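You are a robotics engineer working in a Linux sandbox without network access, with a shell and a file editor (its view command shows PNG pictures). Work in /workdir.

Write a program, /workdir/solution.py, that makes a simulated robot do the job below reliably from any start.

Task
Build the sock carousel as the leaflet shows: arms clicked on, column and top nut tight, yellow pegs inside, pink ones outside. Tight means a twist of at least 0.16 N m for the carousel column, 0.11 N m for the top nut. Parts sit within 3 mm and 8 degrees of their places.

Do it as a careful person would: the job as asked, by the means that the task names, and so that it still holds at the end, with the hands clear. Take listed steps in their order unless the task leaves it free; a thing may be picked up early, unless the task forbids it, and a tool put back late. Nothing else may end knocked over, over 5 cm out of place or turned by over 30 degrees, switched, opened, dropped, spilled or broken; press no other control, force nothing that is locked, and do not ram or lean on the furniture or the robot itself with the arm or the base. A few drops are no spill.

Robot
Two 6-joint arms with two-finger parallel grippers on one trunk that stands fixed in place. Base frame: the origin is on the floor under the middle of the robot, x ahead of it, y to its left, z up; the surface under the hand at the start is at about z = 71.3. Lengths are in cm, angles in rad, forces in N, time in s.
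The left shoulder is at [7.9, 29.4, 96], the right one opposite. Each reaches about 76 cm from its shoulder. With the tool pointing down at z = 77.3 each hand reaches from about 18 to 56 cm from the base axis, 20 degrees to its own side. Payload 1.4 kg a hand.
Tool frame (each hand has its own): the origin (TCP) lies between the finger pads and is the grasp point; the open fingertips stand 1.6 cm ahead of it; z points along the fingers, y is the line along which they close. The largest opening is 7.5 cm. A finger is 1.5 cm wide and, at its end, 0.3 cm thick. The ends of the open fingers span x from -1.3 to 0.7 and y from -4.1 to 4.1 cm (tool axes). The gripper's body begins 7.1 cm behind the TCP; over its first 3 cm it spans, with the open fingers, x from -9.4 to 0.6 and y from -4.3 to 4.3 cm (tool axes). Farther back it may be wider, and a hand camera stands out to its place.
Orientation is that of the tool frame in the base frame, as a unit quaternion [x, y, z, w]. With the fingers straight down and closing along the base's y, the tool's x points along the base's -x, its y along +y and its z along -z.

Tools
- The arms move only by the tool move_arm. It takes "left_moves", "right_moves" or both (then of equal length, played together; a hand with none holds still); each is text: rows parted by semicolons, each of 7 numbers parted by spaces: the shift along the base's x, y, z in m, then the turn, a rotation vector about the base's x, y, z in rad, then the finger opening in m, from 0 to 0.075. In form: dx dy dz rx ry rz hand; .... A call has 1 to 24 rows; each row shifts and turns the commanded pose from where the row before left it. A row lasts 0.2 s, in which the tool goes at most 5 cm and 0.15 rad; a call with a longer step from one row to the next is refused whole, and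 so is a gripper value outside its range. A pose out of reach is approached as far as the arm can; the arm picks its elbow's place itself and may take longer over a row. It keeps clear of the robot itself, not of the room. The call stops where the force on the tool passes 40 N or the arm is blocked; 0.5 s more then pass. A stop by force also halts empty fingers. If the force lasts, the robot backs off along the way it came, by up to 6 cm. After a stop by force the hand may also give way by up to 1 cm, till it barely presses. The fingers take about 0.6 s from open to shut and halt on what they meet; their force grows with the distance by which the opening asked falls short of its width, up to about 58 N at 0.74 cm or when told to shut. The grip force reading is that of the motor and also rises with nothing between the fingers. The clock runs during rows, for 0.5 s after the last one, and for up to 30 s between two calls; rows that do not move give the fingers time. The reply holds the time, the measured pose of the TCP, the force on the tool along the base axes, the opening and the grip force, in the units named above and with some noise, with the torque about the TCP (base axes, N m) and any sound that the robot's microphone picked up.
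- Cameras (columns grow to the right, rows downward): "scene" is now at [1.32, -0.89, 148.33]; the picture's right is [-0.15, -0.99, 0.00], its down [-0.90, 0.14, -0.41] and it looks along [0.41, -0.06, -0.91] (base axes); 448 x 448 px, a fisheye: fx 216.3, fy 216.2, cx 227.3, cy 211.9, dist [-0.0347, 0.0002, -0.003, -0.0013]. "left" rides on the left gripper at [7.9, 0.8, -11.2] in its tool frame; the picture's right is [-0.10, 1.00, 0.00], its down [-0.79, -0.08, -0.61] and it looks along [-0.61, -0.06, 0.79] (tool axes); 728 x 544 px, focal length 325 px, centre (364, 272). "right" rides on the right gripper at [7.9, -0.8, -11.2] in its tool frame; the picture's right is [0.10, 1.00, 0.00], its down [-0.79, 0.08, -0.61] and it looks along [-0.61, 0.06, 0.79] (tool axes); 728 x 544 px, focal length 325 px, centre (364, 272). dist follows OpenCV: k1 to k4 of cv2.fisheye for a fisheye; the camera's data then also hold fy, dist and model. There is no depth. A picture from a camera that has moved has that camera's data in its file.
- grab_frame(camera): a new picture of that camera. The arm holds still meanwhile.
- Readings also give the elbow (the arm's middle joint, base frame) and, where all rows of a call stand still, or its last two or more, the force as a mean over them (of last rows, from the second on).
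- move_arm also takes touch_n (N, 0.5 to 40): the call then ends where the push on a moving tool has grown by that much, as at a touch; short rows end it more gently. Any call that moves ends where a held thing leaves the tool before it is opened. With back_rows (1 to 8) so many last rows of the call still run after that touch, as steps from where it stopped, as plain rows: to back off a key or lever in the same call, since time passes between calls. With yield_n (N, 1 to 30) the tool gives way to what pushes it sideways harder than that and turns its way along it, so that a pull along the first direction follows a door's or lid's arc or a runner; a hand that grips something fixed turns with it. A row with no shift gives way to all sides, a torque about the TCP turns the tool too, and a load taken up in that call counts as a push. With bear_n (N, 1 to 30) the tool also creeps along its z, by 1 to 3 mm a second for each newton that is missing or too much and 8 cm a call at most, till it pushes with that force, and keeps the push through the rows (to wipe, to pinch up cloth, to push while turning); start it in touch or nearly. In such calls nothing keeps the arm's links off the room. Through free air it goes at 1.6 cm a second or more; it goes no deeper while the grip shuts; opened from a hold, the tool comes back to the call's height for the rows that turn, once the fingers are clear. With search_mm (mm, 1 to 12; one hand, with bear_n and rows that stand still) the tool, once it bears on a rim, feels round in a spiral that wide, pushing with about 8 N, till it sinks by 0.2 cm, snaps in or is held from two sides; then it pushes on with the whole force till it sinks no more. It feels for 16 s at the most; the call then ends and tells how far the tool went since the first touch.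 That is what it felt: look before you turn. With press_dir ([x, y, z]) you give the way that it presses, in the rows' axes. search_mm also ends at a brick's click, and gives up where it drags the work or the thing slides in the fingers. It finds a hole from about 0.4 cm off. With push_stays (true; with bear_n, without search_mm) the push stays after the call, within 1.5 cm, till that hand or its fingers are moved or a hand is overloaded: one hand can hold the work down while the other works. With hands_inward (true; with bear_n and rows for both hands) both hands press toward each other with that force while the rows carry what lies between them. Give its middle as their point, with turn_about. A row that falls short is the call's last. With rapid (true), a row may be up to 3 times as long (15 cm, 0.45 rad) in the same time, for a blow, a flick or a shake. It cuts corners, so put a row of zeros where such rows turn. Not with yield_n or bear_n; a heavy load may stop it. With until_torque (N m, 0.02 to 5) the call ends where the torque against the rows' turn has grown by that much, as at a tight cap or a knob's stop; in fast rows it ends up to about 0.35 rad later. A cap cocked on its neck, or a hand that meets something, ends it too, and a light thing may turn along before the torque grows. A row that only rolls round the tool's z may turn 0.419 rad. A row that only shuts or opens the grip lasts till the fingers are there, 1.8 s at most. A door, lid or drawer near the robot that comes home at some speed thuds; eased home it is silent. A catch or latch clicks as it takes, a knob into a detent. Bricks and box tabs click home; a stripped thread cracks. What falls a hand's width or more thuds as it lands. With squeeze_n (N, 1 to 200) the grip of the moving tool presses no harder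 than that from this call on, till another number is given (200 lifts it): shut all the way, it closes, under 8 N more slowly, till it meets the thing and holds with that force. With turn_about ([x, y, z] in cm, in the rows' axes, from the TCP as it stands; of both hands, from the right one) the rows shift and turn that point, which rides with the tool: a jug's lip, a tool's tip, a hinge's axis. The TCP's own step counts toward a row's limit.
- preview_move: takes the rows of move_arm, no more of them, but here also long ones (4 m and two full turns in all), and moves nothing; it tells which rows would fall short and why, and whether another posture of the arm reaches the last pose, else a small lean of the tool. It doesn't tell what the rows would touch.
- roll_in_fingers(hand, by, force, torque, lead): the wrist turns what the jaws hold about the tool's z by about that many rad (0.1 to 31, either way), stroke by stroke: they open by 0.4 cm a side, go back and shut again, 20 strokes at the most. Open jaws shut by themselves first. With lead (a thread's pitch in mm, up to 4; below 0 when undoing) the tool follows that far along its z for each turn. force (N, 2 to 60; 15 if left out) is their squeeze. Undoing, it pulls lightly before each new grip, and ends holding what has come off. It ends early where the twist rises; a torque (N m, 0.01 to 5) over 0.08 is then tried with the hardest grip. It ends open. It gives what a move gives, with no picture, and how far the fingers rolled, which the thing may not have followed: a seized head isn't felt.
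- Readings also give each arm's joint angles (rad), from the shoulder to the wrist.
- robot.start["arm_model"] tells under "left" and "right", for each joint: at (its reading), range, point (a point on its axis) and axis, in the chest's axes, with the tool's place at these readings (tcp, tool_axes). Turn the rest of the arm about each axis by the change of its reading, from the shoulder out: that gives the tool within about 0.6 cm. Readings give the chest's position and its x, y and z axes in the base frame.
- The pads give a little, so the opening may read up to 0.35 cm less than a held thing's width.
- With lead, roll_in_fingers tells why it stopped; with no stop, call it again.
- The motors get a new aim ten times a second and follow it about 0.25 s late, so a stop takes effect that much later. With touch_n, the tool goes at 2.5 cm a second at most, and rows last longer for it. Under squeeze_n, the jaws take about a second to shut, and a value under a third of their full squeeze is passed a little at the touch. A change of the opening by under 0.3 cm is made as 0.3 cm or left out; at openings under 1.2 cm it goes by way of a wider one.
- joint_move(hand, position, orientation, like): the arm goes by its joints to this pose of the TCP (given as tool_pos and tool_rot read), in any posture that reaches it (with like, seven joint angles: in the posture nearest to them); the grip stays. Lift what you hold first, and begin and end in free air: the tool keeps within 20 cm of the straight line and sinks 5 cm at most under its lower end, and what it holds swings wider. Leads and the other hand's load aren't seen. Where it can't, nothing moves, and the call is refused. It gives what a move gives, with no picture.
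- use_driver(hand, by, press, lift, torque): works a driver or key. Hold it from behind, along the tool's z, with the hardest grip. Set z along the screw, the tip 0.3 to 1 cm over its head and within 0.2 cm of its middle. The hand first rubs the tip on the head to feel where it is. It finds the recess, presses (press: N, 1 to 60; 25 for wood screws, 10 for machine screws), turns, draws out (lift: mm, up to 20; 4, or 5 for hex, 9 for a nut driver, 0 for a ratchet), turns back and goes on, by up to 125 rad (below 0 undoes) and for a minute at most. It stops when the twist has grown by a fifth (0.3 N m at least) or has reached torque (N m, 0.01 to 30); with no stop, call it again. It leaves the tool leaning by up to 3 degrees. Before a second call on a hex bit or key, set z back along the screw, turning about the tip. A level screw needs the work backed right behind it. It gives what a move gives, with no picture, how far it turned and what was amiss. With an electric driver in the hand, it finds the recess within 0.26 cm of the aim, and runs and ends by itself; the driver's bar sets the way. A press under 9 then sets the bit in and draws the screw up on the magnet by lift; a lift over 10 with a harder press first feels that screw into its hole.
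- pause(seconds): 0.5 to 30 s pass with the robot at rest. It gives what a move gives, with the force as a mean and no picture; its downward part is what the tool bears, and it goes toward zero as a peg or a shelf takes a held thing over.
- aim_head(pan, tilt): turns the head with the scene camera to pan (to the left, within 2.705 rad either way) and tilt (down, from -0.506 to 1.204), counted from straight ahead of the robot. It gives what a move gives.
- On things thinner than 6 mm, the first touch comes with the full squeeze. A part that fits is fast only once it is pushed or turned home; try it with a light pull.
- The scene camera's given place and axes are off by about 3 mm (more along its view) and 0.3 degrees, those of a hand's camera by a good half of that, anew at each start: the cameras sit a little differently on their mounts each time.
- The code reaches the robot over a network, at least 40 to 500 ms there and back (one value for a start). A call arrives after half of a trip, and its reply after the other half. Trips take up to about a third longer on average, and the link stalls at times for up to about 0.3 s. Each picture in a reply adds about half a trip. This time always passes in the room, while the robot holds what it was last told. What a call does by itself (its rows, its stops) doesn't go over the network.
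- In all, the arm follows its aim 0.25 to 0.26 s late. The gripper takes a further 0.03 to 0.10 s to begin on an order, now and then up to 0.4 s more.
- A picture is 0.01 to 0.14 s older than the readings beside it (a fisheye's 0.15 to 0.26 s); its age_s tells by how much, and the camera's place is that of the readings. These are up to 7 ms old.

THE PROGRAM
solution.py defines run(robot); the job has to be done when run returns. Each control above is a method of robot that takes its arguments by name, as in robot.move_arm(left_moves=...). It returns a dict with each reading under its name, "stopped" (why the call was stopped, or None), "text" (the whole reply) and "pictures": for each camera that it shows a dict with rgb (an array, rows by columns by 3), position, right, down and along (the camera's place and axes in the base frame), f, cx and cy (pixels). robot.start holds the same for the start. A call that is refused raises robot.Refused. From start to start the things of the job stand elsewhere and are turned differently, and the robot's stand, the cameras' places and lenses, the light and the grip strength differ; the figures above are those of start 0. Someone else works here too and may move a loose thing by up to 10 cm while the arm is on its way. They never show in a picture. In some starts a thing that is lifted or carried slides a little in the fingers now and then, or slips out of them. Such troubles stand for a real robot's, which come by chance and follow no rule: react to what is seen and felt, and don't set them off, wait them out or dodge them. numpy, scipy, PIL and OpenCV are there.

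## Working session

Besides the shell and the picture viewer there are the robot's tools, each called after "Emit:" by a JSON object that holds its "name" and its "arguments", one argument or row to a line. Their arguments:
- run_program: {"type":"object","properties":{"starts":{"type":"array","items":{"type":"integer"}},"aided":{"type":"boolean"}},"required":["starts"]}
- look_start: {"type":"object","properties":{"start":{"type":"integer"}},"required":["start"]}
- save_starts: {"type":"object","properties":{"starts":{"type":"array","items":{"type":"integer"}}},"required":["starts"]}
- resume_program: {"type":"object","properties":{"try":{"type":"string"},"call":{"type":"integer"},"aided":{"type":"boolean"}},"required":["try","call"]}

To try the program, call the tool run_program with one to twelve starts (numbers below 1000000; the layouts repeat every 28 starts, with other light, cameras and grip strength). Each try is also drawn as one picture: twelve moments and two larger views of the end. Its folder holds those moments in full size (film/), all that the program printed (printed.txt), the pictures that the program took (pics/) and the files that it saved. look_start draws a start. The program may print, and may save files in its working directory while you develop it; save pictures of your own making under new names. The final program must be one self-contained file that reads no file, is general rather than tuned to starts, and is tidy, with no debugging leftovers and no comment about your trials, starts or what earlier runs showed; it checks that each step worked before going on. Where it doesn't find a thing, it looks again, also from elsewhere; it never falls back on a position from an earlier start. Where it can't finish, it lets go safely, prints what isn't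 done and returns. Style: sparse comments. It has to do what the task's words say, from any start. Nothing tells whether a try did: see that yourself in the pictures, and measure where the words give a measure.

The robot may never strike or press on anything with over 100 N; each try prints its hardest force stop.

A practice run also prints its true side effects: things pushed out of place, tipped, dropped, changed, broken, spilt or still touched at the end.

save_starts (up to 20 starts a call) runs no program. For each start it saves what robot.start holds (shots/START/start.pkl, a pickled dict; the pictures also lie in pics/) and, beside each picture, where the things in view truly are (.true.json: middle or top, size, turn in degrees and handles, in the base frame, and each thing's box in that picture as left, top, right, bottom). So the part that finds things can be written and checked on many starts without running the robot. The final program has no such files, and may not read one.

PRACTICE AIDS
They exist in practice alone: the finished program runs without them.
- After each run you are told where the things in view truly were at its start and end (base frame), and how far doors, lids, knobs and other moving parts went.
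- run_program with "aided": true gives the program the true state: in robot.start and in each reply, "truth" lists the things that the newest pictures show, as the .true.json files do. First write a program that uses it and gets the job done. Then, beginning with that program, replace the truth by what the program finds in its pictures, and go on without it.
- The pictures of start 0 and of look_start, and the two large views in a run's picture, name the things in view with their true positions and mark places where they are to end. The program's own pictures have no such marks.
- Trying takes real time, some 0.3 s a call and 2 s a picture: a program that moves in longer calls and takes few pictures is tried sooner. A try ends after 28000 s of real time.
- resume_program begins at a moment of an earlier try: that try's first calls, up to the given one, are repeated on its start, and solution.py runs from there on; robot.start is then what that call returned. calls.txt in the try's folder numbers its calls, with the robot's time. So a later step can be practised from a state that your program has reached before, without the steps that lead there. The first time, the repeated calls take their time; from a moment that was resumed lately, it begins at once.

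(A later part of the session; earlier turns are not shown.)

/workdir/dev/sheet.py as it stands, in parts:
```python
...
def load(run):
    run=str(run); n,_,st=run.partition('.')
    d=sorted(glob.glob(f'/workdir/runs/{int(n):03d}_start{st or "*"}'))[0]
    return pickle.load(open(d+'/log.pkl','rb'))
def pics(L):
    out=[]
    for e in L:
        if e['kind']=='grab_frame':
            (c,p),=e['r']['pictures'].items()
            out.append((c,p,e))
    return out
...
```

```bash
cd /workdir && cat dev/fit0.py dev/models0.py dev/calfit.py dev/pnp.py
```

```text
import numpy as np, cv2
from scipy.spatial.transform import Rotation as Rot
from scipy.ndimage import map_coordinates
def rv(v): return Rot.from_rotvec(np.asarray(v,float)).as_matrix()
def T(R=np.eye(3),p=(0,0,0)):
    M=np.eye(4); M[:3,:3]=R; M[:3,3]=p; return M
def ap(M,P): return P@M[:3,:3].T+M[:3,3]
def ring(r,z,n=48):
    a=np.arange(n)*2*np.pi/n
    return np.c_[r*np.cos(a),r*np.sin(a),np.full(n,z)]
def rect(hx,hy,z,x=0,y=0):
    return np.array([[x+hx,y-hy,z],[x+hx,y+hy,z],[x-hx,y+hy,z],[x-hx,y-hy,z]],float)
def unit(v): return v/(np.linalg.norm(v,axis=-1,keepdims=True)+1e-12)
class Shape:
    def __init__(s): s.E=[]; s.solids=[]
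    def loft(s,levels,crease=(),side=False,tag=0):
        L=np.array(levels); n=L.shape[1]
        nx=np.roll(L,-1,1)
        N=unit(np.cross(nx[:-1]-L[:-1],L[1:]-L[:-1]))
        lo=np.tile([0,0,-1.],(1,n,1)); NN=np.concatenate([lo,N,-lo])
        for i in range(len(L)):
            for k in range(n): s.E.append((L[i,k],nx[i,k],NN[i,k],NN[i+1,k],i in crease,tag))
        for i in range(len(L)-1):
            for k in range(n): s.E.append((L[i,k],L[i+1,k],N[i,k-1],N[i,k],side,tag))
        A=np.vstack([N.reshape(-1,3),[[0,0,-1],[0,0,1]]])
        b=np.r_[(N*L[:-1]).sum(2).ravel(),-L[0,0,2],L[-1,0,2]]
        s.solids.append((A,b)); return s
    def mark(s,poly,n=(0,0,1),tag=1):
        for a,b in zip(poly,np.roll(poly,-1,0)): s.E.append((a,b,np.array(n,float),np.array(n,float),True,tag))
        return s
    def done(s):
        s.a,s.b,s.n1,s.n2,s.cr,s.tag=[np.array(x) for x in zip(*s.E)]; return s
    def sample(s,c,step):
        m=(s.a+s.b)/2
        f1=((c-m)*s.n1).sum(1)>0; f2=((c-m)*s.n2).sum(1)>0
        idx=np.nonzero((f1!=f2)|(s.cr&f1&f2))[0]
        ln=np.linalg.norm(s.b-s.a,axis=1)
        k=np.maximum(1,np.round(ln[idx]/step).astype(int))
        e=np.repeat(idx,k); t=np.concatenate([(np.arange(j)+.5)/j for j in k])
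        d=np.minimum(t,1-t)*ln[e]
        ok=(d>step*0.9)|(ln[e]<step*3)|(len(s.a)>200)
        e,t=e[ok],t[ok]
        P=s.a[e]+(s.b[e]-s.a[e])*t[:,None]
        ok=~s.hides(P,c)
        return e[ok],t[ok],(f1!=f2)[e[ok]]
    def hides(s,P,c,grow=-0.01):
        out=np.zeros(len(P),bool)
        for A,b in s.solids:
            num=b+grow-P@A.T; den=(c-P)@A.T
            with np.errstate(all='ignore'): t=num/den
            t0=np.where(den<0,t,0).max(1).clip(0); t1=np.where(den>0,t,1).min(1).clip(None,1)
            out|=t0<t1
        return out
def camT(p): 
    u,_,v=np.linalg.svd(np.array([p['right'],p['down'],p['along']]).T); return T(u@v,p['position'])
def proj(Pc,f=325.3,c=(363.5,271.5),k=0):
    x=Pc[:,:2]/Pc[:,2:]
    x=x*(1+k*(x**2).sum(1,keepdims=True))
    return x*f+c
def measure(img,uv,nrm,rng,sig=0.8):
    s=np.arange(-rng-2,rng+2.01,0.5)
    tan=np.c_[-nrm[:,1],nrm[:,0]]
    prof=0
    for o in (-1,0,1):
        X=(uv[:,None]+s[None,:,None]*nrm[:,None]+o*tan[:,None]).astype(np.float32)
        prof=prof+cv2.remap(img,X[...,0],X[...,1],cv2.INTER_LINEAR)
    prof=prof/3
    g=np.linalg.norm(prof[:,4:]-prof[:,:-4],axis=2)
    s=s[2:-2]
    sc=g*np.exp(-0.5*(s/(0.8*rng))**2)
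    pk=np.zeros_like(g,bool); pk[:,1:-1]=(g[:,1:-1]>=g[:,:-2])&(g[:,1:-1]>g[:,2:])
    i=(sc*pk).argmax(1).clip(1,len(s)-2); r=np.arange(len(i))
    a,b,c=g[r,i-1],g[r,i],g[r,i+1]
    off=s[i]+0.25*(a-c)/np.minimum(a-2*b+c,-1e-6)
    return off,b*pk[r,i]
from fit0 import *
G={'armL': 4.9, 'armW': 0.9, 'armH': 1.0, 'h1': -4.03, 'h1x': 0.42, 'h1y': 0.42, 'h2': -0.03, 'h3': 3.67, 'hx': 0.64, 'hy': 0.44, 'footR': 6.6, 'footH': 1.28, 'footC': 0.1, 'studR': 0.38, 'studC': 0.1, 'studH': 3.6, 'hubR': 2.9, 'hubH': 1.13, 'pinR': 1.95, 'pin': 0.38, 'pinH': 2.1, 'pinC': 0.1, 'hole': 0.5, 'pegx': 0.59, 'pegy': 0.38, 'tipx': 0.3, 'tipy': 0.37, 'tipz': 0.66, 'neck': 4.1, 'headx': 0.99, 'heady': 0.69, 'pegH': 5.3, 'nutR': 2.6, 'nutF': 0.28, 'nutK': 1.3, 'nutH': 2.0, 'cB': 1.69, 'cB1': 0.4, 'cB2': 0.93, 'cR': 1.32, 'cT': 1.61, 'cT2': 7.8, 'cT1': 8.05, 'cH': 8.51, 'sR': 0.5, 'sH': 10.53, 'tR': 0.28, 'tH': 11.9}
def build(name,G):
    g=type('g',(),G); S=Shape()
    if name=='carousel arm':
        S.loft([rect(g.armL,g.armW,-.5),rect(g.armL,g.armW,g.armH-.5)],crease=(1,),tag=2)
        z=g.armH-.5
        S.mark(rect(g.h1x,g.h1y,z,g.h1)); S.mark(rect(g.hx,g.hy,z,g.h2)); S.mark(rect(g.hx,g.hy,z,g.h3))
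    if name=='weighted carousel foot':
        z=-1.8
        S.loft([ring(g.footR,z,96),ring(g.footR,z+g.footH-g.footC,96),ring(g.footR-g.footC,z+g.footH,96)])
        S.loft([ring(g.studR,z+g.footH,24),ring(g.studR,z+g.studH-g.studC,24),ring(g.studR-g.studC,z+g.studH,24)],crease=(0,))
    if name=='carousel hub':
        z=-1.05
        S.loft([ring(g.hubR,z),ring(g.hubR,z+g.hubH)],crease=(1,))
        S.mark(ring(g.hole,z+g.hubH,16))
        for x,y in((1,0),(0,1),(-1,0),(0,-1)):
            x*=g.pinR;y*=g.pinR
            S.loft([rect(g.pin,g.pin,z+g.hubH,x,y),rect(g.pin,g.pin,z+g.pinH-g.pinC,x,y),rect(g.pin-g.pinC,g.pin-g.pinC,z+g.pinH,x,y)],crease=(0,1))
    if 'peg' in name and 'sock' in name:
        z=-2.65
        S.loft([rect(g.tipx,g.tipy,z),rect(g.pegx,g.pegy,z+g.tipz),rect(g.pegx,g.pegy,z+g.neck)])
        c=0.07
        S.loft([rect(g.headx-c,g.heady-c,z+g.neck),rect(g.headx,g.heady,z+g.neck+c),rect(g.headx,g.heady,z+g.pegH-c),rect(g.headx-c,g.heady-c,z+g.pegH)])
    if name=='top nut':
        z=-1
        S.loft([ring(g.nutR,z),ring(g.nutR,z+g.nutF)],crease=(1,))
        S.loft([ring(g.nutK,z+g.nutF),ring(g.nutK,z+g.nutH)],crease=(0,))
    if name=='carousel column':
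        z=-5.95
        S.loft([ring(g.cB,z),ring(g.cB,z+g.cB1),ring(g.cR,z+g.cB2)])
        S.loft([ring(g.cR,z+g.cB2),ring(g.cR,z+g.cT2)])
        S.loft([ring(g.cR,z+g.cT2),ring(g.cT,z+g.cT1),ring(g.cT,z+g.cH)])
        S.loft([ring(g.sR,z+g.cH,24),ring(g.sR,z+g.sH,24)])
        S.loft([ring(g.tR,z+g.sH,24),ring(g.tR,z+g.tH,24)])
    if name=='peg block':
        S.loft([rect(4.5,9,-1.2),rect(4.5,9,1.2)],crease=(1,))
    return S.done() if S.E else None
def thingT(t):
    a=np.radians(t['yaw'])
    if t['name']=='carousel column': return T(rv([0,0,a])@rv([0,np.radians(t['tilt']),0]),t['centre'])
    return T(rv([0,0,a]),t['centre'])
import sys; sys.path.insert(0,'/workdir/dev')
from ba0 import *
from kin import Kin
from scipy.optimize import least_squares
ID=[0,1,3,4,5,6]
def grav(K,q):
    p,R,P,A=K.fk(q,True)
    coms=[((P[1]+P[3])/2,1.3,1),((P[3]+P[4])/2,0.9,3),((P[4]+P[5])/2,0.4,4),(P[6],0.4,5),((P[6]*0.6+p*0.4),0.7,6)]
    tau=np.zeros(7)
    for c,m,last in coms:
        for j in range(last+1): tau[j]+=A[j]@np.cross((c-P[j])/100,[0,0,-9.81*m])
    return tau[ID]
def lg(M): return np.r_[M[:3,3],Rot.from_matrix(M[:3,:3]).as_rotvec()]
def data(run,h):
    V,am=pickle.load(open(f'dev/pnp{run}.pkl','rb'))
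    K=Kin(am[h],np.array([0,0,96.])); out=[]
    for v in V:
        if v['h']!=h or v['good']<0.6 or v['n']<150: continue
        st=v['state']; q=np.array(st[h+'_joint angles']); p,R,P,A=K.fk(q,True)
        Tt=T(R,p); E=v['C']@np.linalg.inv(v['C0'])
        e=np.r_[ap(E,p[None])[0]-p,Rot.from_matrix(E[:3,:3]).as_rotvec()]
        J=np.vstack([np.cross(A,p-P).T,A.T])[:,ID]
        Rc=v['C'][:3,:3]; r=p-v['C'][:3,3]; sk=np.array([[0,-r[2],r[1]],[r[2],0,-r[0]],[-r[1],r[0],0]])
        B=np.block([[Rc,-sk@Rc],[np.zeros((3,3)),Rc]])
        cov=B@np.linalg.inv(v['H'])@B.T*1.0
        out.append(dict(q=q,p=p,R=R,e=e,J=J,g=grav(K,q),cov=cov,lag=(v['qc']-q)[ID],K=K,P=P,A=A))
    return out
def basis(d,terms):
    cols=[];names=[];sig=[]
    p,R,J,q=d['p'],d['R'],d['J'],d['q'][ID]
    def add(n,c,s): cols.append(c);names.append(n);sig.append(s)
    for j in range(6): add('d%d'%j,J[:,j],0.05)
    if 'base' in terms:
        for k in range(3): add('bt%d'%k,np.r_[np.eye(3)[k],0,0,0],1.0)
        for k in range(2): add('br%d'%k,np.r_[np.cross(np.eye(3)[k],p-d['P'][0]),np.eye(3)[k]],0.03)
    for k in range(3): add('tt%d'%k,np.r_[R[:,k],0,0,0],0.3 if 'tool' not in terms else 1)
    for k in range(3): add('tr%d'%k,np.r_[0,0,0,R[:,k]],0.004 if 'tool' not in terms else 0.05)
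    if 'grav' in terms:
        for j in (1,2,3,4,5): add('g%d'%j,J[:,j]*d['g'][j],0.02)
    if 'lag' in terms:
        for j in range(6): add('l%d'%j,J[:,j]*np.tanh(d['lag'][j]/0.003),0.01)
    if 'gsign' in terms:
        for j in (3,4,5): add('s%d'%j,J[:,j]*np.tanh(d['g'][j]/0.02),0.01)
    if 'scale' in terms:
        for j in range(6): add('k%d'%j,J[:,j]*(q[j]-[0.3,0.6,1.4,0.8,1.57,0][j]),0.03)
    if 'dh' in terms:
        for j in (1,3,4,5):
            a=d['A'][j]; u=unit(np.cross(a,(d['P'][j+1+(j==1)]-d['P'][j]) if j<5 else d['A'][6])); w=np.cross(a,u)
            for nm,x in(('u',u),('w',w)):
                add('r%s%d'%(nm,j),np.r_[np.cross(x,p-d['P'][j]),x],0.01); add('t%s%d'%(nm,j),np.r_[x,0,0,0],0.3)
    return np.array(cols).T,names,np.array(sig)
if __name__=='__main__':
 for run in ('7.1','7.10','7.17'):
  for h in('left','right'):
    D=data(run,h); print(run,h,len(D),'raw',np.mean([d['e'] for d in D],0)*[1,1,1,57,57,57],np.std([d['e'] for d in D],0)*[1,1,1,57,57,57])
    for terms in ((),('tool',),('base',),('tool','base'),('tool','base','grav'),('tool','base','grav','lag'),('tool','base','grav','lag','gsign'),('tool','base','grav','lag','scale'),('tool','base','grav','lag','dh')):
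        Bs=[basis(d,terms) for d in D]; sig=Bs[0][2]; w=np.ones(len(D))
        for it in range(4):
            H=np.diag(1/sig**2); g=0
            for d,(B,_,_),ww in zip(D,Bs,w):
                Wm=ww*np.linalg.inv(d['cov']+np.diag([0.05**2]*3+[0.002**2]*3)); H=H+B.T@Wm@B; g=g+B.T@Wm@d['e']
            x=np.linalg.solve(H,g); r=np.array([d['e']-B@x for d,(B,_,_) in zip(D,Bs)])
            m=np.linalg.norm(r*[1,1,1,25,25,25],axis=1); w=1/(1+(m/(2*np.median(m)))**4)
        print('  ',terms,1.48*np.median(np.abs(r),0)*[1,1,1,57,57,57])
        if terms in(('tool','base','grav','lag'),): print('      ',{n:round(float(v),3) for n,v in zip(Bs[0][1],x)})
import sys; sys.path.insert(0,'/workdir/dev')
from ba0 import *
from kin import Kin
SH={n:build(n,G) for n in CL}
def refine(h,p,truth,C,ranges=(8,6,5,4,3,2,2)):
    img=p['rgb'].astype(np.float32); gm=gripmask(h)
    objs=[(t['name'],thingT(t)) for t in truth if t['name'] in SH]
    Ci=np.linalg.inv(C); W=[];Dd=[]
    for n,O in objs:
        S=SH[n]; M=Ci@O
        if M[2,3]<2 or M[2,3]>45: continue
        e,t,sil=points(S,M,0.015*np.linalg.norm(M[:3,3]))
        Pm=S.a[e]+(S.b[e]-S.a[e])*t[:,None]; X=ap(M,Pm); u=proj(X)
        ok=(X[:,2]>2)&(u[:,0]>8)&(u[:,0]<720)&(u[:,1]>8)&(u[:,1]<400)
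        ok[ok]=~gm[u[ok,1].astype(int),u[ok,0].astype(int)]
        if n=='carousel arm': ok&=(S.a[e,2]>0)&(S.b[e,2]>0)
        W.append(ap(O,Pm[ok])); Dd.append(unit(S.b[e]-S.a[e])[ok]@O[:3,:3].T)
    W=np.vstack(W);Dd=np.vstack(Dd)
    for rng in ranges:
        Ci=np.linalg.inv(C); X=ap(Ci,W); u=proj(X); tn=unit(proj(ap(Ci,W+1e-3*Dd))-u); nr=np.c_[-tn[:,1],tn[:,0]]
        off,st=measure(img,u,nr,rng)
        J=np.array([((proj(ap(np.linalg.inv(dT(x)),X))-u)*nr).sum(1)/1e-4 for x in np.eye(6)*1e-4]).T
        dx=np.zeros(6)
        for k in range(4):
            r=off-J@dx; w=np.clip(st/25,0,1)**2/(1+(r/(rng/3))**2)**2
            H=J.T@(J*w[:,None])+np.diag([1,1,1,100,100,100]); dx=np.linalg.solve(H,J.T@(w*off))
        C=C@dT(dx)
    return C,H,np.mean((np.abs(r)<0.7)&(st>8)),len(r)
if __name__=='__main__':
  for run in sys.argv[1:]:
    L=load(run); out=[]
    for i,(h,p,e) in enumerate(pics(L)):
        if h=='scene': continue
        C,c=coarse(h,p,e['r']['truth'],SH)
        try: C,H,good,n=refine(h,p,e["r"]["truth"],C)
        except Exception: continue
        out.append(dict(i=i,h=h,C=C,H=H,good=good,n=n,C0=camT(p),state=e['state'],qc=e['qc'][h]))
    pickle.dump((out,L[0]['r']['arm_model']),open(f'dev/pnp{run}.pkl','wb'))
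    print(run,np.round([o['good'] for o in out],2))
```

```bash
cd /workdir && cat dev/ba0.py dev/sheet.py && python3 dev/sheet.py 7.1 "0,3,6,9,12,15" 3 0.8 && python3 - <<'E'
import pickle,numpy as np
for s in (0,5,13,20):
    d=pickle.load(open(f'shots/{s}/start.pkl','rb')); print(d['chest position'],d['left_joint angles'],d['right_joint angles'])
for h in ('left','right'):
    for k,v in d['arm_model'][h].items(): print(h,k,v)
E
```

```text
import sys; sys.path.insert(0,'/workdir/dev')
from sheet import *; from models0 import *
from scipy.optimize import minimize
np.set_printoptions(precision=3,suppress=True,linewidth=200)
def classes(rgb):
    f=cv2.GaussianBlur(rgb.astype(np.float32),(0,0),0.8)+4
    lg=np.log(f); ref=np.median(lg[470:530,280:460].reshape(-1,3),0); lg=lg-(ref-ref[1])
    a=lg[...,0]-lg[...,1]; b=lg[...,2]-lg[...,1]; L=f.mean(2)
    return dict(teal=(a<-0.62),yellow=(b<-0.85)&(a<0.3),pink=(a>0.25)&(b>0.03),white=(np.abs(a)<0.12)&(np.abs(b)<0.1)&(L>85),wood=(a>0.15)&(b<-0.25)&(b>-0.85))
def gripmask(h):
    m=np.zeros((544,728),np.uint8)
    pts={'left':[(275,226),(290,226),(295,372),(445,372),(445,212),(460,212),(600,330),(632,385),(560,544),(190,544),(135,385)],
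     'right':[(272,212),(290,212),(290,372),(437,372),(437,226),(460,226),(600,370),(560,544),(170,544),(105,385),(140,330)]}[h]
    cv2.fillPoly(m,[np.array(pts)],1); return cv2.dilate(m,np.ones((15,15)))>0
CL={'carousel arm':'white','weighted carousel foot':'teal','carousel hub':'teal','top nut':'teal','yellow sock peg':'yellow','pink sock peg':'pink','carousel column':'white','peg block':'wood'}
def dT(x): return T(rv(x[3:]),x[:3])
def points(S,M,step=0.12):
    cc=np.linalg.inv(M)[:3,3]
    e,t,sil=S.sample(cc,step)
    return e,t,sil
def coarse(h,p,truth,SH):
    cl=classes(p['rgb']); gm=gripmask(h); C=camT(p)
    pts=[]
    for t in truth:
        if t['name'] not in SH: continue
        S=SH[t['name']]; M=np.linalg.inv(C)@thingT(t)
        if M[2,3]<3 or M[2,3]>40: continue
        e,tt,sil=points(S,M,0.25)
        keep=sil if t['name']!='carousel arm' else (S.a[e,2]>0)&(S.b[e,2]>0)&(S.tag[e]==2)
        if t['name']=='peg block' or 'col' in t['name']: continue
        e,tt=e[keep],tt[keep]
        X=ap(M,S.a[e]+(S.b[e]-S.a[e])*tt[:,None]); X=X[X[:,2]>2]
        u=proj(X); ok=(u[:,0]>25)&(u[:,0]<703)&(u[:,1]>25)&(u[:,1]<400); X=X[ok];u=u[ok].astype(int)
        X=X[~gm[u[:,1],u[:,0]]]
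        pts.append((CL[t['name']],X))
    DT={}
    for k,m in cl.items():
        m=cv2.morphologyEx(m.astype(np.uint8),cv2.MORPH_OPEN,np.ones((2,2)))
        ed=cv2.morphologyEx(m,cv2.MORPH_GRADIENT,np.ones((2,2)))
        DT[k]=cv2.distanceTransform(1-ed,cv2.DIST_L2,5)
    piv=np.array([0,-2,13.5])
    def mk(x): return T(p=piv)@dT(np.r_[x[:3]*0.3,x[3:]*0.03])@T(p=-piv)
    def cost(x,cap):
        D=mk(x); c=0;n=1
        for k,X in pts:
            if len(X)==0: continue
            u=proj(ap(D,X)); d=map_coordinates(DT[k],[u[:,1],u[:,0]],order=1,mode='nearest')
            c+=(d/(d+cap)).sum(); n+=len(d)
        return c/n+0.003*(x@x)
    best=None; rng=np.random.default_rng(0)
    for k in range(6):
        x=rng.normal(size=6)*(k>0)
        for cap in (15,4): x=minimize(cost,x,args=(cap,),method='BFGS',options=dict(eps=0.03,maxiter=30)).x
        if best is None or cost(x,4)<best[0]: best=(cost(x,4),x)
    return C@np.linalg.inv(mk(best[1])),best[0]
if __name__=='__main__':
    SH={n:build(n,G) for n in CL}
    out=[]
    for run,idx in ((6,range(19)),(5,range(24))):
        P=pics(load(run))
        for i in idx:
            h,p,e=P[i]
            C,c=coarse(h,p,e['r']['truth'],SH)
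            out.append(dict(run=run,i=i,h=h,C=C)); print(run,i,h,c)
    pickle.dump(out,open('dev/coarse.pkl','wb'))
import pickle,sys,cv2,numpy as np,glob
def load(run):
    run=str(run); n,_,st=run.partition('.')
    d=sorted(glob.glob(f'/workdir/runs/{int(n):03d}_start{st or "*"}'))[0]
    return pickle.load(open(d+'/log.pkl','rb'))
def pics(L):
    out=[]
    for e in L:
        if e['kind']=='grab_frame':
            (c,p),=e['r']['pictures'].items()
            out.append((c,p,e))
    return out
if __name__=='__main__':
    P=pics(load(sys.argv[1])); idx=eval(sys.argv[2]); nc=int(sys.argv[3]); sc=float(sys.argv[4])
    x0,y0,x1,y1=eval(sys.argv[5]) if len(sys.argv)>5 else (0,0,728,544)
    ims=[]
    for i in idx:
        if i>=len(P): break
        im=P[i][1]['rgb'][...,::-1]
        if im.shape[1]!=728: im=cv2.copyMakeBorder(im,0,96,0,280,0)
        im=cv2.resize(im[y0:y1,x0:x1],None,fx=sc,fy=sc,interpolation=cv2.INTER_CUBIC if sc>1 else cv2.INTER_AREA)
        cv2.putText(im,'%d %s'%(i,P[i][2]['tag']),(5,20),0,0.6,(0,255,255),2); ims.append(im)
    while len(ims)%nc: ims.append(np.zeros_like(ims[0]))
    cv2.imwrite('/workdir/dev/a.png',np.vstack([np.hstack(ims[i:i+nc]) for i in range(0,len(ims),nc)]))
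    print(len(P))
73
[0.01, 0.01, 95.99] [0.29, 0.244, 0.0, 1.562, 1.335, 1.569, 0.283] [-0.475, 0.101, 0.0, 1.738, 1.316, 1.573, -0.466]
[-0.0, -0.01, 96.01] [0.92, 0.579, 0.0, 1.152, 1.4, 1.562, 0.902] [-0.337, 0.164, 0.0, 1.742, 1.237, 1.58, -0.325]
[0.0, -0.01, 96.02] [0.326, 0.293, 0.0, 1.581, 1.267, 1.578, 0.314] [0.592, 0.349, 0.0, 1.503, 1.29, 1.571, 0.574]
[0.01, -0.01, 96.01] [0.253, 0.192, 0.0, 1.71, 1.243, 1.58, 0.244] [0.592, 0.353, 0.0, 1.501, 1.29, 1.56, 0.578]
left at [0.25272, 0.19268, 0.0, 1.71007, 1.24302, 1.5797, 0.24435]
left range [[-2.58309, 3.01942], [-1.53589, 2.05949], [0.0, 0.0], [0.03491, 3.05433], [-1.53589, 1.53589], [0.03491, 3.10669], [-2.05949, 2.05949]]
left point [[6.0, 30.0, -4.09], [7.94, 29.5, 0.0], [7.94, 29.5, 0.0], [12.83, 28.23, 25.91], [37.15, 21.95, 23.6], [40.94, 20.97, 16.18], [37.11, 22.0, 12.67]]
left axis [[0.0, 0.0, -1.0], [0.2501, 0.9682, 0.0], [0.0, 0.0, 0.0], [0.2501, 0.9682, 0.0], [0.2501, 0.9682, 0.0], [0.9682, -0.2501, -0.0042], [0.0018, -0.0097, 1.0]]
left slides [False, False, False, False, False, False, False]
left tcp [32.69, 22.16, -0.42]
left tool_axes [[-1.0, 0.0084, 0.0019], [0.0084, 0.9999, 0.0097], [-0.0018, 0.0097, -1.0]]
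right at [0.59167, 0.35238, 0.0, 1.50151, 1.29015, 1.5605, 0.57788]
right range [[-2.58309, 3.01942], [-1.53589, 2.05949], [0.0, 0.0], [0.03491, 3.05433], [-1.53589, 1.53589], [0.03491, 3.10669], [-2.05949, 2.05949]]
right point [[6.0, -30.0, -4.09], [7.66, -28.88, 0.0], [7.66, -28.88, 0.0], [15.22, -23.8, 24.78], [36.14, -9.74, 23.7], [39.4, -7.55, 16.29], [36.1, -9.73, 12.77]]
right axis [[0.0, 0.0, 1.0], [-0.5578, 0.83, 0.0], [0.0, 0.0, 0.0], [-0.5578, 0.83, 0.0], [-0.5578, 0.83, 0.0], [-0.83, -0.5578, 0.0024], [-0.0078, 0.0073, -0.9999]]
right slides [False, False, False, False, False, False, False]
right tcp [31.6, -9.7, -0.3]
right tool_axes [[-0.9999, -0.0139, 0.0077], [-0.0138, 0.9999, 0.0074], [-0.0078, 0.0073, -0.9999]]
```

View /workdir/dev/a.png

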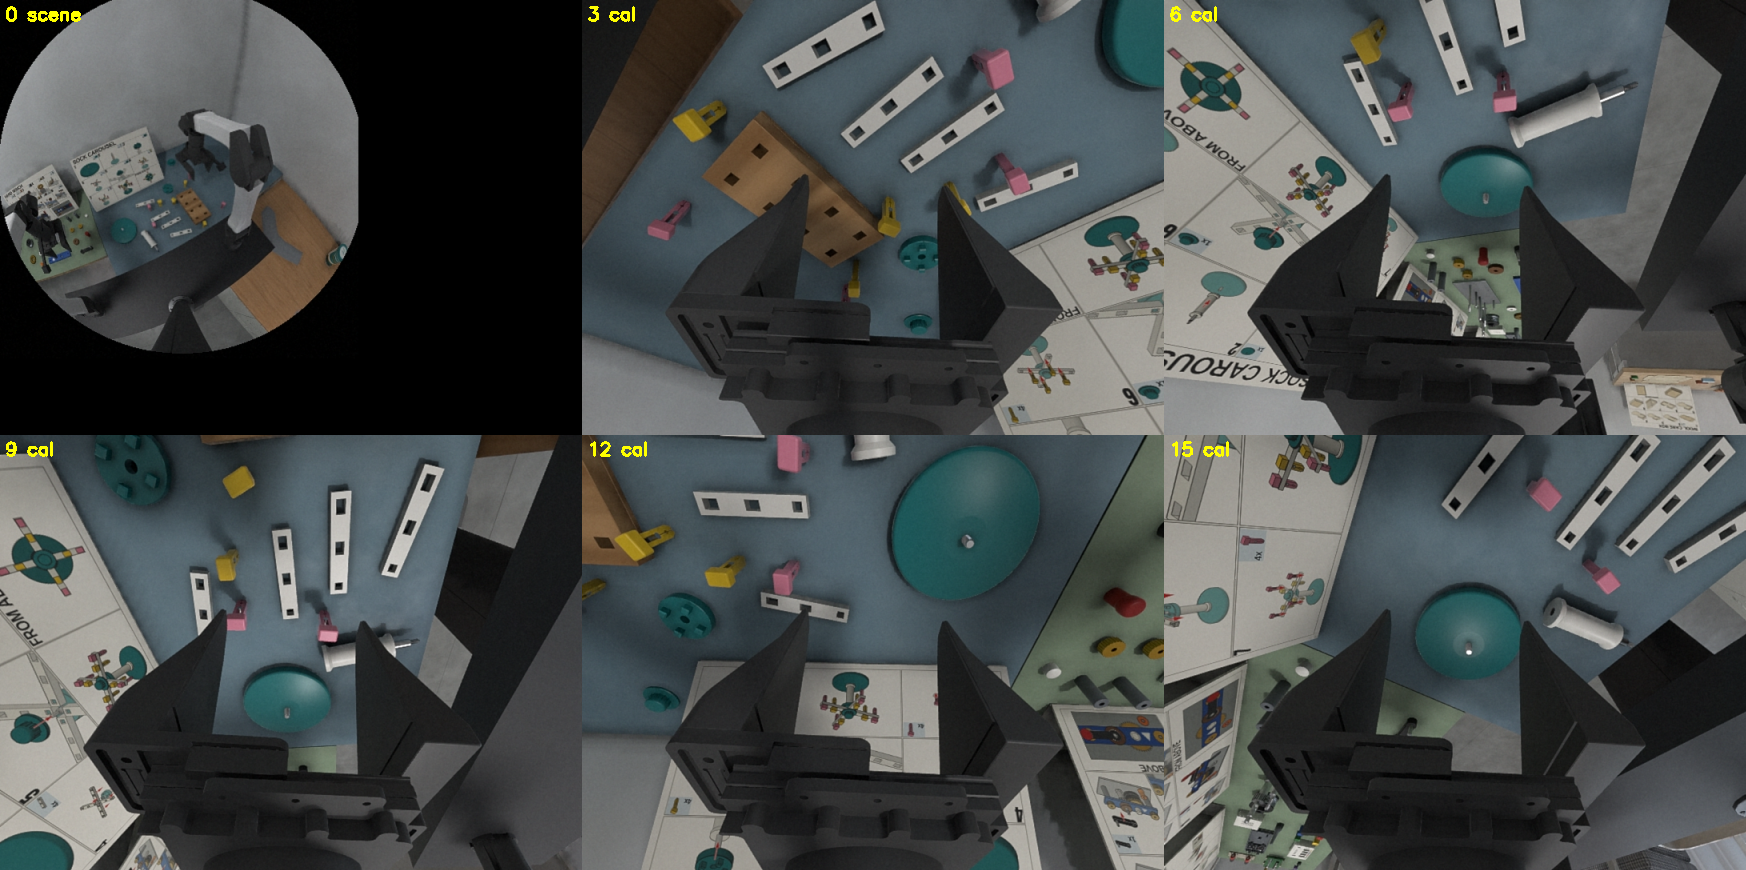

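```bash
cd /workdir && cat dev/ortho.py | head -40; cat shots/1/pics/000_scene.true.json | head -c 1200; echo; python3 - <<'E'
import pickle,numpy as np,cv2
np.set_printoptions(precision=2,suppress=True,linewidth=200)
for s in range(0,32):
    d=pickle.load(open(f'shots/{s}/start.pkl','rb')); row=[]
    for c in ('scene','left','right'):
        f=cv2.GaussianBlur(d['pictures'][c]['rgb'].astype(np.float32),(0,0),1.5)+4; lg=np.log(f)
        a=lg[...,0]-lg[...,1]; b=lg[...,2]-lg[...,1]; L=f.mean(2)
        if c=='scene':
            m=(L>100)&(abs(a)<0.15)&(abs(b)<0.15); ref=(np.median(a[m]),np.median(b[m]),np.median(L[m]))
        else: ref=(np.median(a[470:530,280:460]),np.median(b[470:530,280:460]),np.median(L[470:530,280:460]))
        m=(a-ref[0]<-0.15)&(a-ref[0]>-0.5)&(b-ref[1]>0.06)&(L>45)
        row+=list(ref)+([np.median(a[m])-ref[0],np.median(b[m])-ref[1],np.median(L[m])] if m.sum()>3000 else [0,0,0])
    print(s,np.array(row))
E
```

```text
import sys; sys.path.insert(0,'/workdir/dev')
from sheet import *; from fit0 import *
def fish(p,X):
    C=camT(p); P=ap(np.linalg.inv(C),X); r=np.hypot(P[:,0],P[:,1]); th=np.arctan2(r,P[:,2]); k=p['dist']
    d=th*(1+k[0]*th**2+k[1]*th**4+k[2]*th**6+k[3]*th**8)/(r+1e-9)
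    return np.c_[P[:,0]*d*p['f']+p['cx']-.5,P[:,1]*d*p['fy']+p['cy']-.5]
ims=[]
for s in (0,5,13,14,15,19):
    L=load(f'9.{s}'); h,p,e=pics(L)[0]
    k=4; xs=np.arange(125,-15,-1/k); ys=np.arange(65,-100,-1/k)
    Y,X=np.meshgrid(ys,xs); u=fish(p,np.c_[X.ravel(),Y.ravel(),np.full(X.size,74)]).reshape(*X.shape,2).astype(np.float32)
    im=cv2.remap(p['rgb'][...,::-1].copy(),u[...,0],u[...,1],cv2.INTER_CUBIC)
    for x in range(0,125,20): cv2.line(im,(0,(125-x)*k),(12,(125-x)*k),(0,255,255)); cv2.putText(im,str(x),(12,(125-x)*k),0,.4,(0,255,255))
    for y in range(60,-100,-20): cv2.line(im,((65-y)*k,0),((65-y)*k,12),(0,255,255)); cv2.putText(im,str(y),((65-y)*k,22),0,.4,(0,255,255))
    ims.append(im); print(s,[(t['name'],t['centre'],t['yaw']) for t in e['r']['truth'] if 'leaf' in t['name'] or 'block' in t['name']])
cv2.imwrite('dev/a.png',np.vstack([np.hstack(ims[:3]),np.hstack(ims[3:])]))
{"time_s": 0.0, "things": [{"name": "weighted carousel foot", "centre": [37.8, 6.1, 75.8], "size": [13.2, 13.2, 3.6], "yaw": -91.0, "tilt": 0, "foot_top_z": [74.0, 77.6], "box": [137, 274, 173, 307]}, {"name": "carousel hub", "centre": [48.3, -24.1, 75.1], "size": [5.8, 5.8, 2.1], "yaw": -125.0, "tilt": 0, "foot_top_z": [74.0, 76.1], "box": [203, 230, 216, 243]}, {"name": "carousel arm", "centre": [23.7, -17.2, 74.5], "size": [9.8, 1.8, 1.0], "yaw": -106.0, "tilt": 0, "foot_top_z": [74.0, 75.0], "box": [213, 286, 240, 297]}, {"name": "carousel arm", "centre": [30.4, -15.8, 74.5], "size": [9.8, 1.8, 1.0], "yaw": -90.0, "tilt": 0, "foot_top_z": [74.0, 75.0], "box": [201, 271, 226, 287]}, {"name": "carousel arm", "centre": [36.0, -13.1, 74.5], "size": [9.8, 1.8, 1.0], "yaw": -89.0, "tilt": 0, "foot_top_z": [74.0, 75.0], "box": [189, 262, 213, 279]}, {"name": "carousel arm", "centre": [46.2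, -9.7, 74.5], "size": [9.8, 1.8, 1.0], "yaw": -100.0, "tilt": 0, "foot_top_z": [74.0, 75.0], "box": [169, 249, 194, 261]}, {"name": "yellow sock peg", "centre": [44.6, -32.5, 76.6], "size": [2.0, 1.4, 5.3], "yaw": 139.0, "tilt": 0, "foot_top_z": [74.0, 79.3]}, {"name": "yellow sock peg", "centre": [
0 [  0.01  -0.01 129.11  -0.18   0.11  79.32   0.04  -0.01  42.33  -0.2    0.12 103.15   0.01   0.01  53.3   -0.19   0.11 113.81]
1 [ -0.02   0.01 125.32  -0.17   0.08  70.06   0.1   -0.05  35.88  -0.18   0.07  96.72  -0.01   0.01  45.99  -0.17   0.07  90.32]
2 [ -0.03  -0.03 133.51  -0.2    0.11  77.08   0.04  -0.02  45.09  -0.23   0.11  82.55   0.03  -0.01  50.13  -0.24   0.12  93.03]
3 [ -0.04  -0.08 123.37  -0.18   0.08  69.34  -0.03  -0.03  38.58  -0.17   0.06 107.81  -0.01  -0.04  49.88  -0.18   0.08  95.34]
4 [ -0.06   0.01 163.57  -0.19   0.1   95.81   0.     0.    57.46  -0.22   0.09 104.19  -0.03   0.    56.15  -0.17   0.08 129.87]
5 [ -0.11   0.07 118.77  -0.19   0.11  74.64  -0.05   0.02  43.08  -0.2    0.12 108.6   -0.09   0.08  49.75  -0.18   0.1   99.74]
6 [  0.    -0.07 117.59  -0.18   0.09  67.37  -0.02  -0.04  47.28  -0.17   0.08  92.88  -0.01  -0.05  48.93  -0.17   0.08  98.8 ]
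7 [ -0.02   0.02 129.05  -0.18   0.1   78.91  -0.02   0.05  56.06  -0.17   0.09 101.61  -0.05   0.06  47.93  -0.17   0.08  98.06]
8 [  0.    -0.06 140.53  -0.18   0.1   83.39   0.    -0.06  41.24  -0.2    0.1  106.92   0.03  -0.04  71.06  -0.2    0.08 130.42]
9 [ -0.03   0.01 120.69  -0.18   0.09  65.93  -0.08   0.04  36.07  -0.16   0.08  82.85  -0.03   0.02  49.19  -0.17   0.08  89.61]
10 [ -0.05   0.01 131.44   0.     0.     0.     0.02  -0.03  44.44  -0.21   0.11  87.43   0.06  -0.01  59.26  -0.19   0.09  96.54]
11 [ -0.    -0.01 134.07  -0.18   0.09  77.91  -0.04   0.02  28.98  -0.18   0.09  80.4   -0.21   0.1   42.25  -0.16   0.08 105.47]
12 [ -0.06   0.06 125.    -0.19   0.11  75.34  -0.05   0.05  43.67  -0.19   0.1   84.12  -0.01   0.02  36.52  -0.2    0.12  84.3 ]
13 [ -0.02   0.01 123.59  -0.18   0.1   71.13  -0.13   0.08  41.83  -0.18   0.09 101.41  -0.05   0.06  37.05  -0.19   0.1   94.75]
14 [ -0.01  -0.01 141.18  -0.17   0.09  79.23  -0.08  -0.03  48.44  -0.17   0.07 108.44  -0.    -0.02  55.52  -0.17   0.08 114.85]
15 [ -0.03  -0.04 145.46  -0.18   0.1   91.37  -0.01  -0.05  51.25  -0.19   0.1  142.58  -0.02  -0.03  53.29  -0.19   0.1  139.09]
16 [ -0.05   0.   139.71  -0.17   0.09  86.65  -0.03   0.    46.63  -0.17   0.07 108.91  -0.02   0.03  49.27  -0.17   0.07 111.01]
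17 [ -0.09   0.04 143.93  -0.19   0.1   79.97  -0.06   0.03  45.67  -0.19   0.1  109.93  -0.04   0.01  49.08  -0.18   0.09 100.11]
18 [  0.     0.01 149.57  -0.18   0.11  92.26  -0.04   0.03  49.96  -0.19   0.11 130.84  -0.03   0.05  56.98  -0.19   0.1  124.78]
19 [ -0.07   0.07 137.73  -0.18   0.1   82.73  -0.07   0.09  52.25  -0.18   0.09 103.67  -0.05   0.07  47.8   -0.18   0.09 102.4 ]
20 [ -0.03   0.03 120.39  -0.19   0.1   70.17  -0.    -0.    28.08  -0.19   0.11  77.02   0.    -0.01  31.55  -0.19   0.1   82.73]
21 [  0.    -0.07 132.93  -0.18   0.09  76.31  -0.    -0.03  43.87  -0.18   0.08  89.88  -0.03  -0.02  39.67  -0.18   0.08  93.64]
22 [ -0.11   0.04 142.52  -0.19   0.11  83.47  -0.07   0.02  48.96  -0.19   0.1  112.93  -0.01   0.    47.22  -0.19   0.1  119.54]
23 [ -0.03   0.   131.47  -0.18   0.09  72.07  -0.01  -0.01  55.97  -0.19   0.08  96.99  -0.06  -0.    35.89  -0.17   0.08  98.54]
24 [ -0.02  -0.02 138.44  -0.18   0.09  86.55  -0.05   0.03  46.37  -0.18   0.07  99.65   0.02   0.    37.11  -0.18   0.08  89.69]
25 [ -0.07  -0.07 129.35  -0.18   0.1   71.55  -0.07   0.01  58.49  -0.17   0.09 107.26  -0.08   0.05  45.45  -0.18   0.09  94.66]
26 [ -0.05   0.1  130.36  -0.18   0.1   77.65  -0.01   0.06  51.03  -0.18   0.08  98.5   -0.04   0.06  38.73  -0.18   0.09 101.58]
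27 [ -0.01  -0.03 160.9   -0.18   0.08  97.73   0.    -0.02  57.17  -0.18   0.07 121.72  -0.02  -0.    55.36  -0.17   0.07 133.56]
28 [ -0.06  -0.   126.66  -0.18   0.1   79.02  -0.04   0.01  38.52  -0.19   0.11  97.25  -0.06   0.    41.91  -0.19   0.12  97.08]
29 [ -0.01  -0.08 126.23  -0.17   0.08  70.52  -0.01  -0.05  35.16  -0.17   0.07  89.74   0.01  -0.04  44.17  -0.18   0.08  90.65]
30 [ -0.02  -0.03 135.17  -0.18   0.1   77.99   0.04  -0.02  58.56  -0.18   0.08 103.48  -0.2    0.11  42.94  -0.16   0.08 100.27]
31 [ -0.02   0.01 149.63  -0.17   0.09  79.37   0.2   -0.14  35.8   -0.2    0.11  98.19  -0.11   0.09  63.51  -0.17   0.08 110.81]
```

```bash
cd /workdir && python3 dev/sheet.py 8 "[17,20,23,26,28,2]" 3 0.85
```

```text
29
```

View /workdir/dev/a.png

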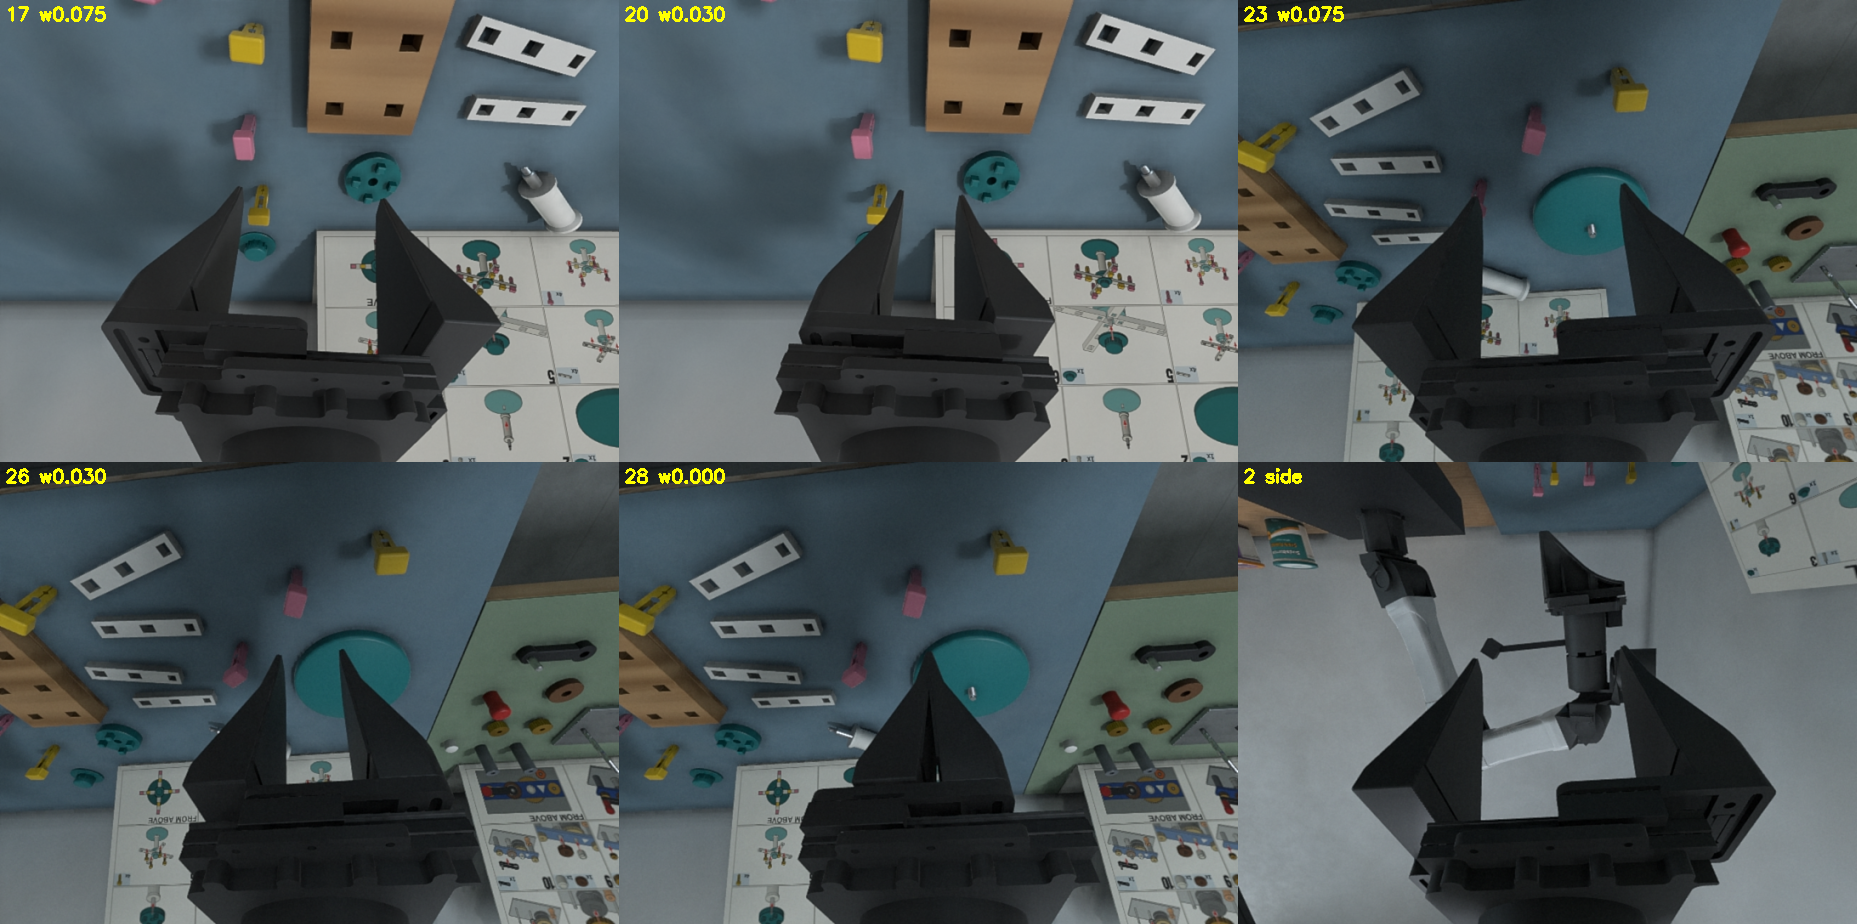

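```bash
cd /workdir && python3 - <<'E'
import sys; sys.path.insert(0,'dev')
from sheet import *
import pickle,numpy as np,cv2
d=pickle.load(open('shots/9/start.pkl','rb')); L=load(8)
ims=[d['pictures']['right']['rgb'],L[0]['r']['pictures']['right']['rgb']]
for s in (11,31,30,13): 
    d=pickle.load(open(f'shots/{s}/start.pkl','rb')); ims.append(d['pictures']['left' if s in(31,13) else 'right']['rgb'])
im=np.vstack([np.hstack(ims[:3]),np.hstack(ims[3:])])
cv2.imwrite('dev/a.png',cv2.resize(im[...,::-1],None,fx=.8,fy=.8,interpolation=cv2.INTER_AREA))
for r in ('8','7.1','7.10','7.17','9.0','9.5','9.13','9.14'):
  for h,p,e in pics(load(r))[1:40:9]:
    f=cv2.GaussianBlur(p['rgb'].astype(np.float32),(0,0),1.5)+4; lg=np.log(f)
    a=lg[...,0]-lg[...,1]; b=lg[...,2]-lg[...,1]; Lm=f.mean(2)
    ref=(np.median(a[470:530,280:460]),np.median(b[470:530,280:460])) if h!='scene' else (0,0)
    m=(a<-0.12)&(a>-0.5)&(b>0.03)&(Lm>60)
    print(r,h,np.round([*ref,np.median(a[m]),np.median(b[m]),np.median(Lm[m]),m.mean()],2))
E
```

```text
8 right [-3.0000e-02  2.0000e-02 -2.0000e-01  1.0000e-01  1.0043e+02  4.1000e-01]
8 left [-9.000e-02  1.000e-02 -2.400e-01  1.200e-01  7.954e+01  5.000e-02]
8 right [-3.0000e-02  2.0000e-02 -2.0000e-01  1.0000e-01  1.0718e+02  4.3000e-01]
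8 left [-8.000e-02  4.000e-02 -2.400e-01  1.200e-01  8.395e+01  3.100e-01]
7.1 right [-1.000e-02  4.000e-02 -1.700e-01  8.000e-02  8.908e+01  2.400e-01]
7.1 right [-0.0e+00  1.0e-02 -1.8e-01  8.0e-02  8.4e+01  3.0e-01]
7.1 right [-0.000e+00  1.000e-02 -1.700e-01  8.000e-02  8.699e+01  4.000e-01]
7.1 right [-3.0000e-02  1.0000e-02 -1.6000e-01  7.0000e-02  1.0258e+02  1.7000e-01]
7.1 left [ 1.000e-01 -5.000e-02 -2.100e-01  3.900e-01  1.204e+02  0.000e+00]
7.10 right [ 8.000e-02 -3.000e-02 -1.500e-01  8.000e-02  7.861e+01  2.000e-01]
7.10 right [ 5.000e-02 -0.000e+00 -1.300e-01  8.000e-02  9.095e+01  2.100e-01]
7.10 right [ 7.000e-02 -2.000e-02 -1.300e-01  8.000e-02  9.463e+01  1.600e-01]
7.10 right [ 5.000e-02 -3.000e-02 -1.300e-01  8.000e-02  9.647e+01  3.000e-02]
7.10 left [-2.000e-02 -1.000e-02 -1.900e-01  8.000e-02  7.894e+01  2.600e-01]
7.17 right [-1.0000e-02 -3.0000e-02 -2.2000e-01  1.0000e-01  1.0159e+02  1.9000e-01]
7.17 right [-4.0000e-02  1.0000e-02 -2.2000e-01  1.1000e-01  1.1503e+02  2.8000e-01]
7.17 right [-4.0000e-02  1.0000e-02 -2.1000e-01  1.0000e-01  1.1012e+02  4.1000e-01]
7.17 right [-5.0000e-02  0.0000e+00 -2.1000e-01  1.0000e-01  1.1733e+02  2.1000e-01]
7.17 left [-6.0000e-02  3.0000e-02 -2.5000e-01  1.4000e-01  1.0736e+02  3.0000e-01]
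9.0 scene [ 0.000e+00  0.000e+00 -1.700e-01  1.000e-01  7.969e+01  6.000e-02]
9.5 scene [ 0.    0.   -0.13  0.09 86.41  0.22]
9.13 scene [ 0.000e+00  0.000e+00 -2.000e-01  1.200e-01  7.458e+01  6.000e-02]
9.14 scene [ 0.000e+00  0.000e+00 -1.900e-01  7.000e-02  8.258e+01  7.000e-02]
```

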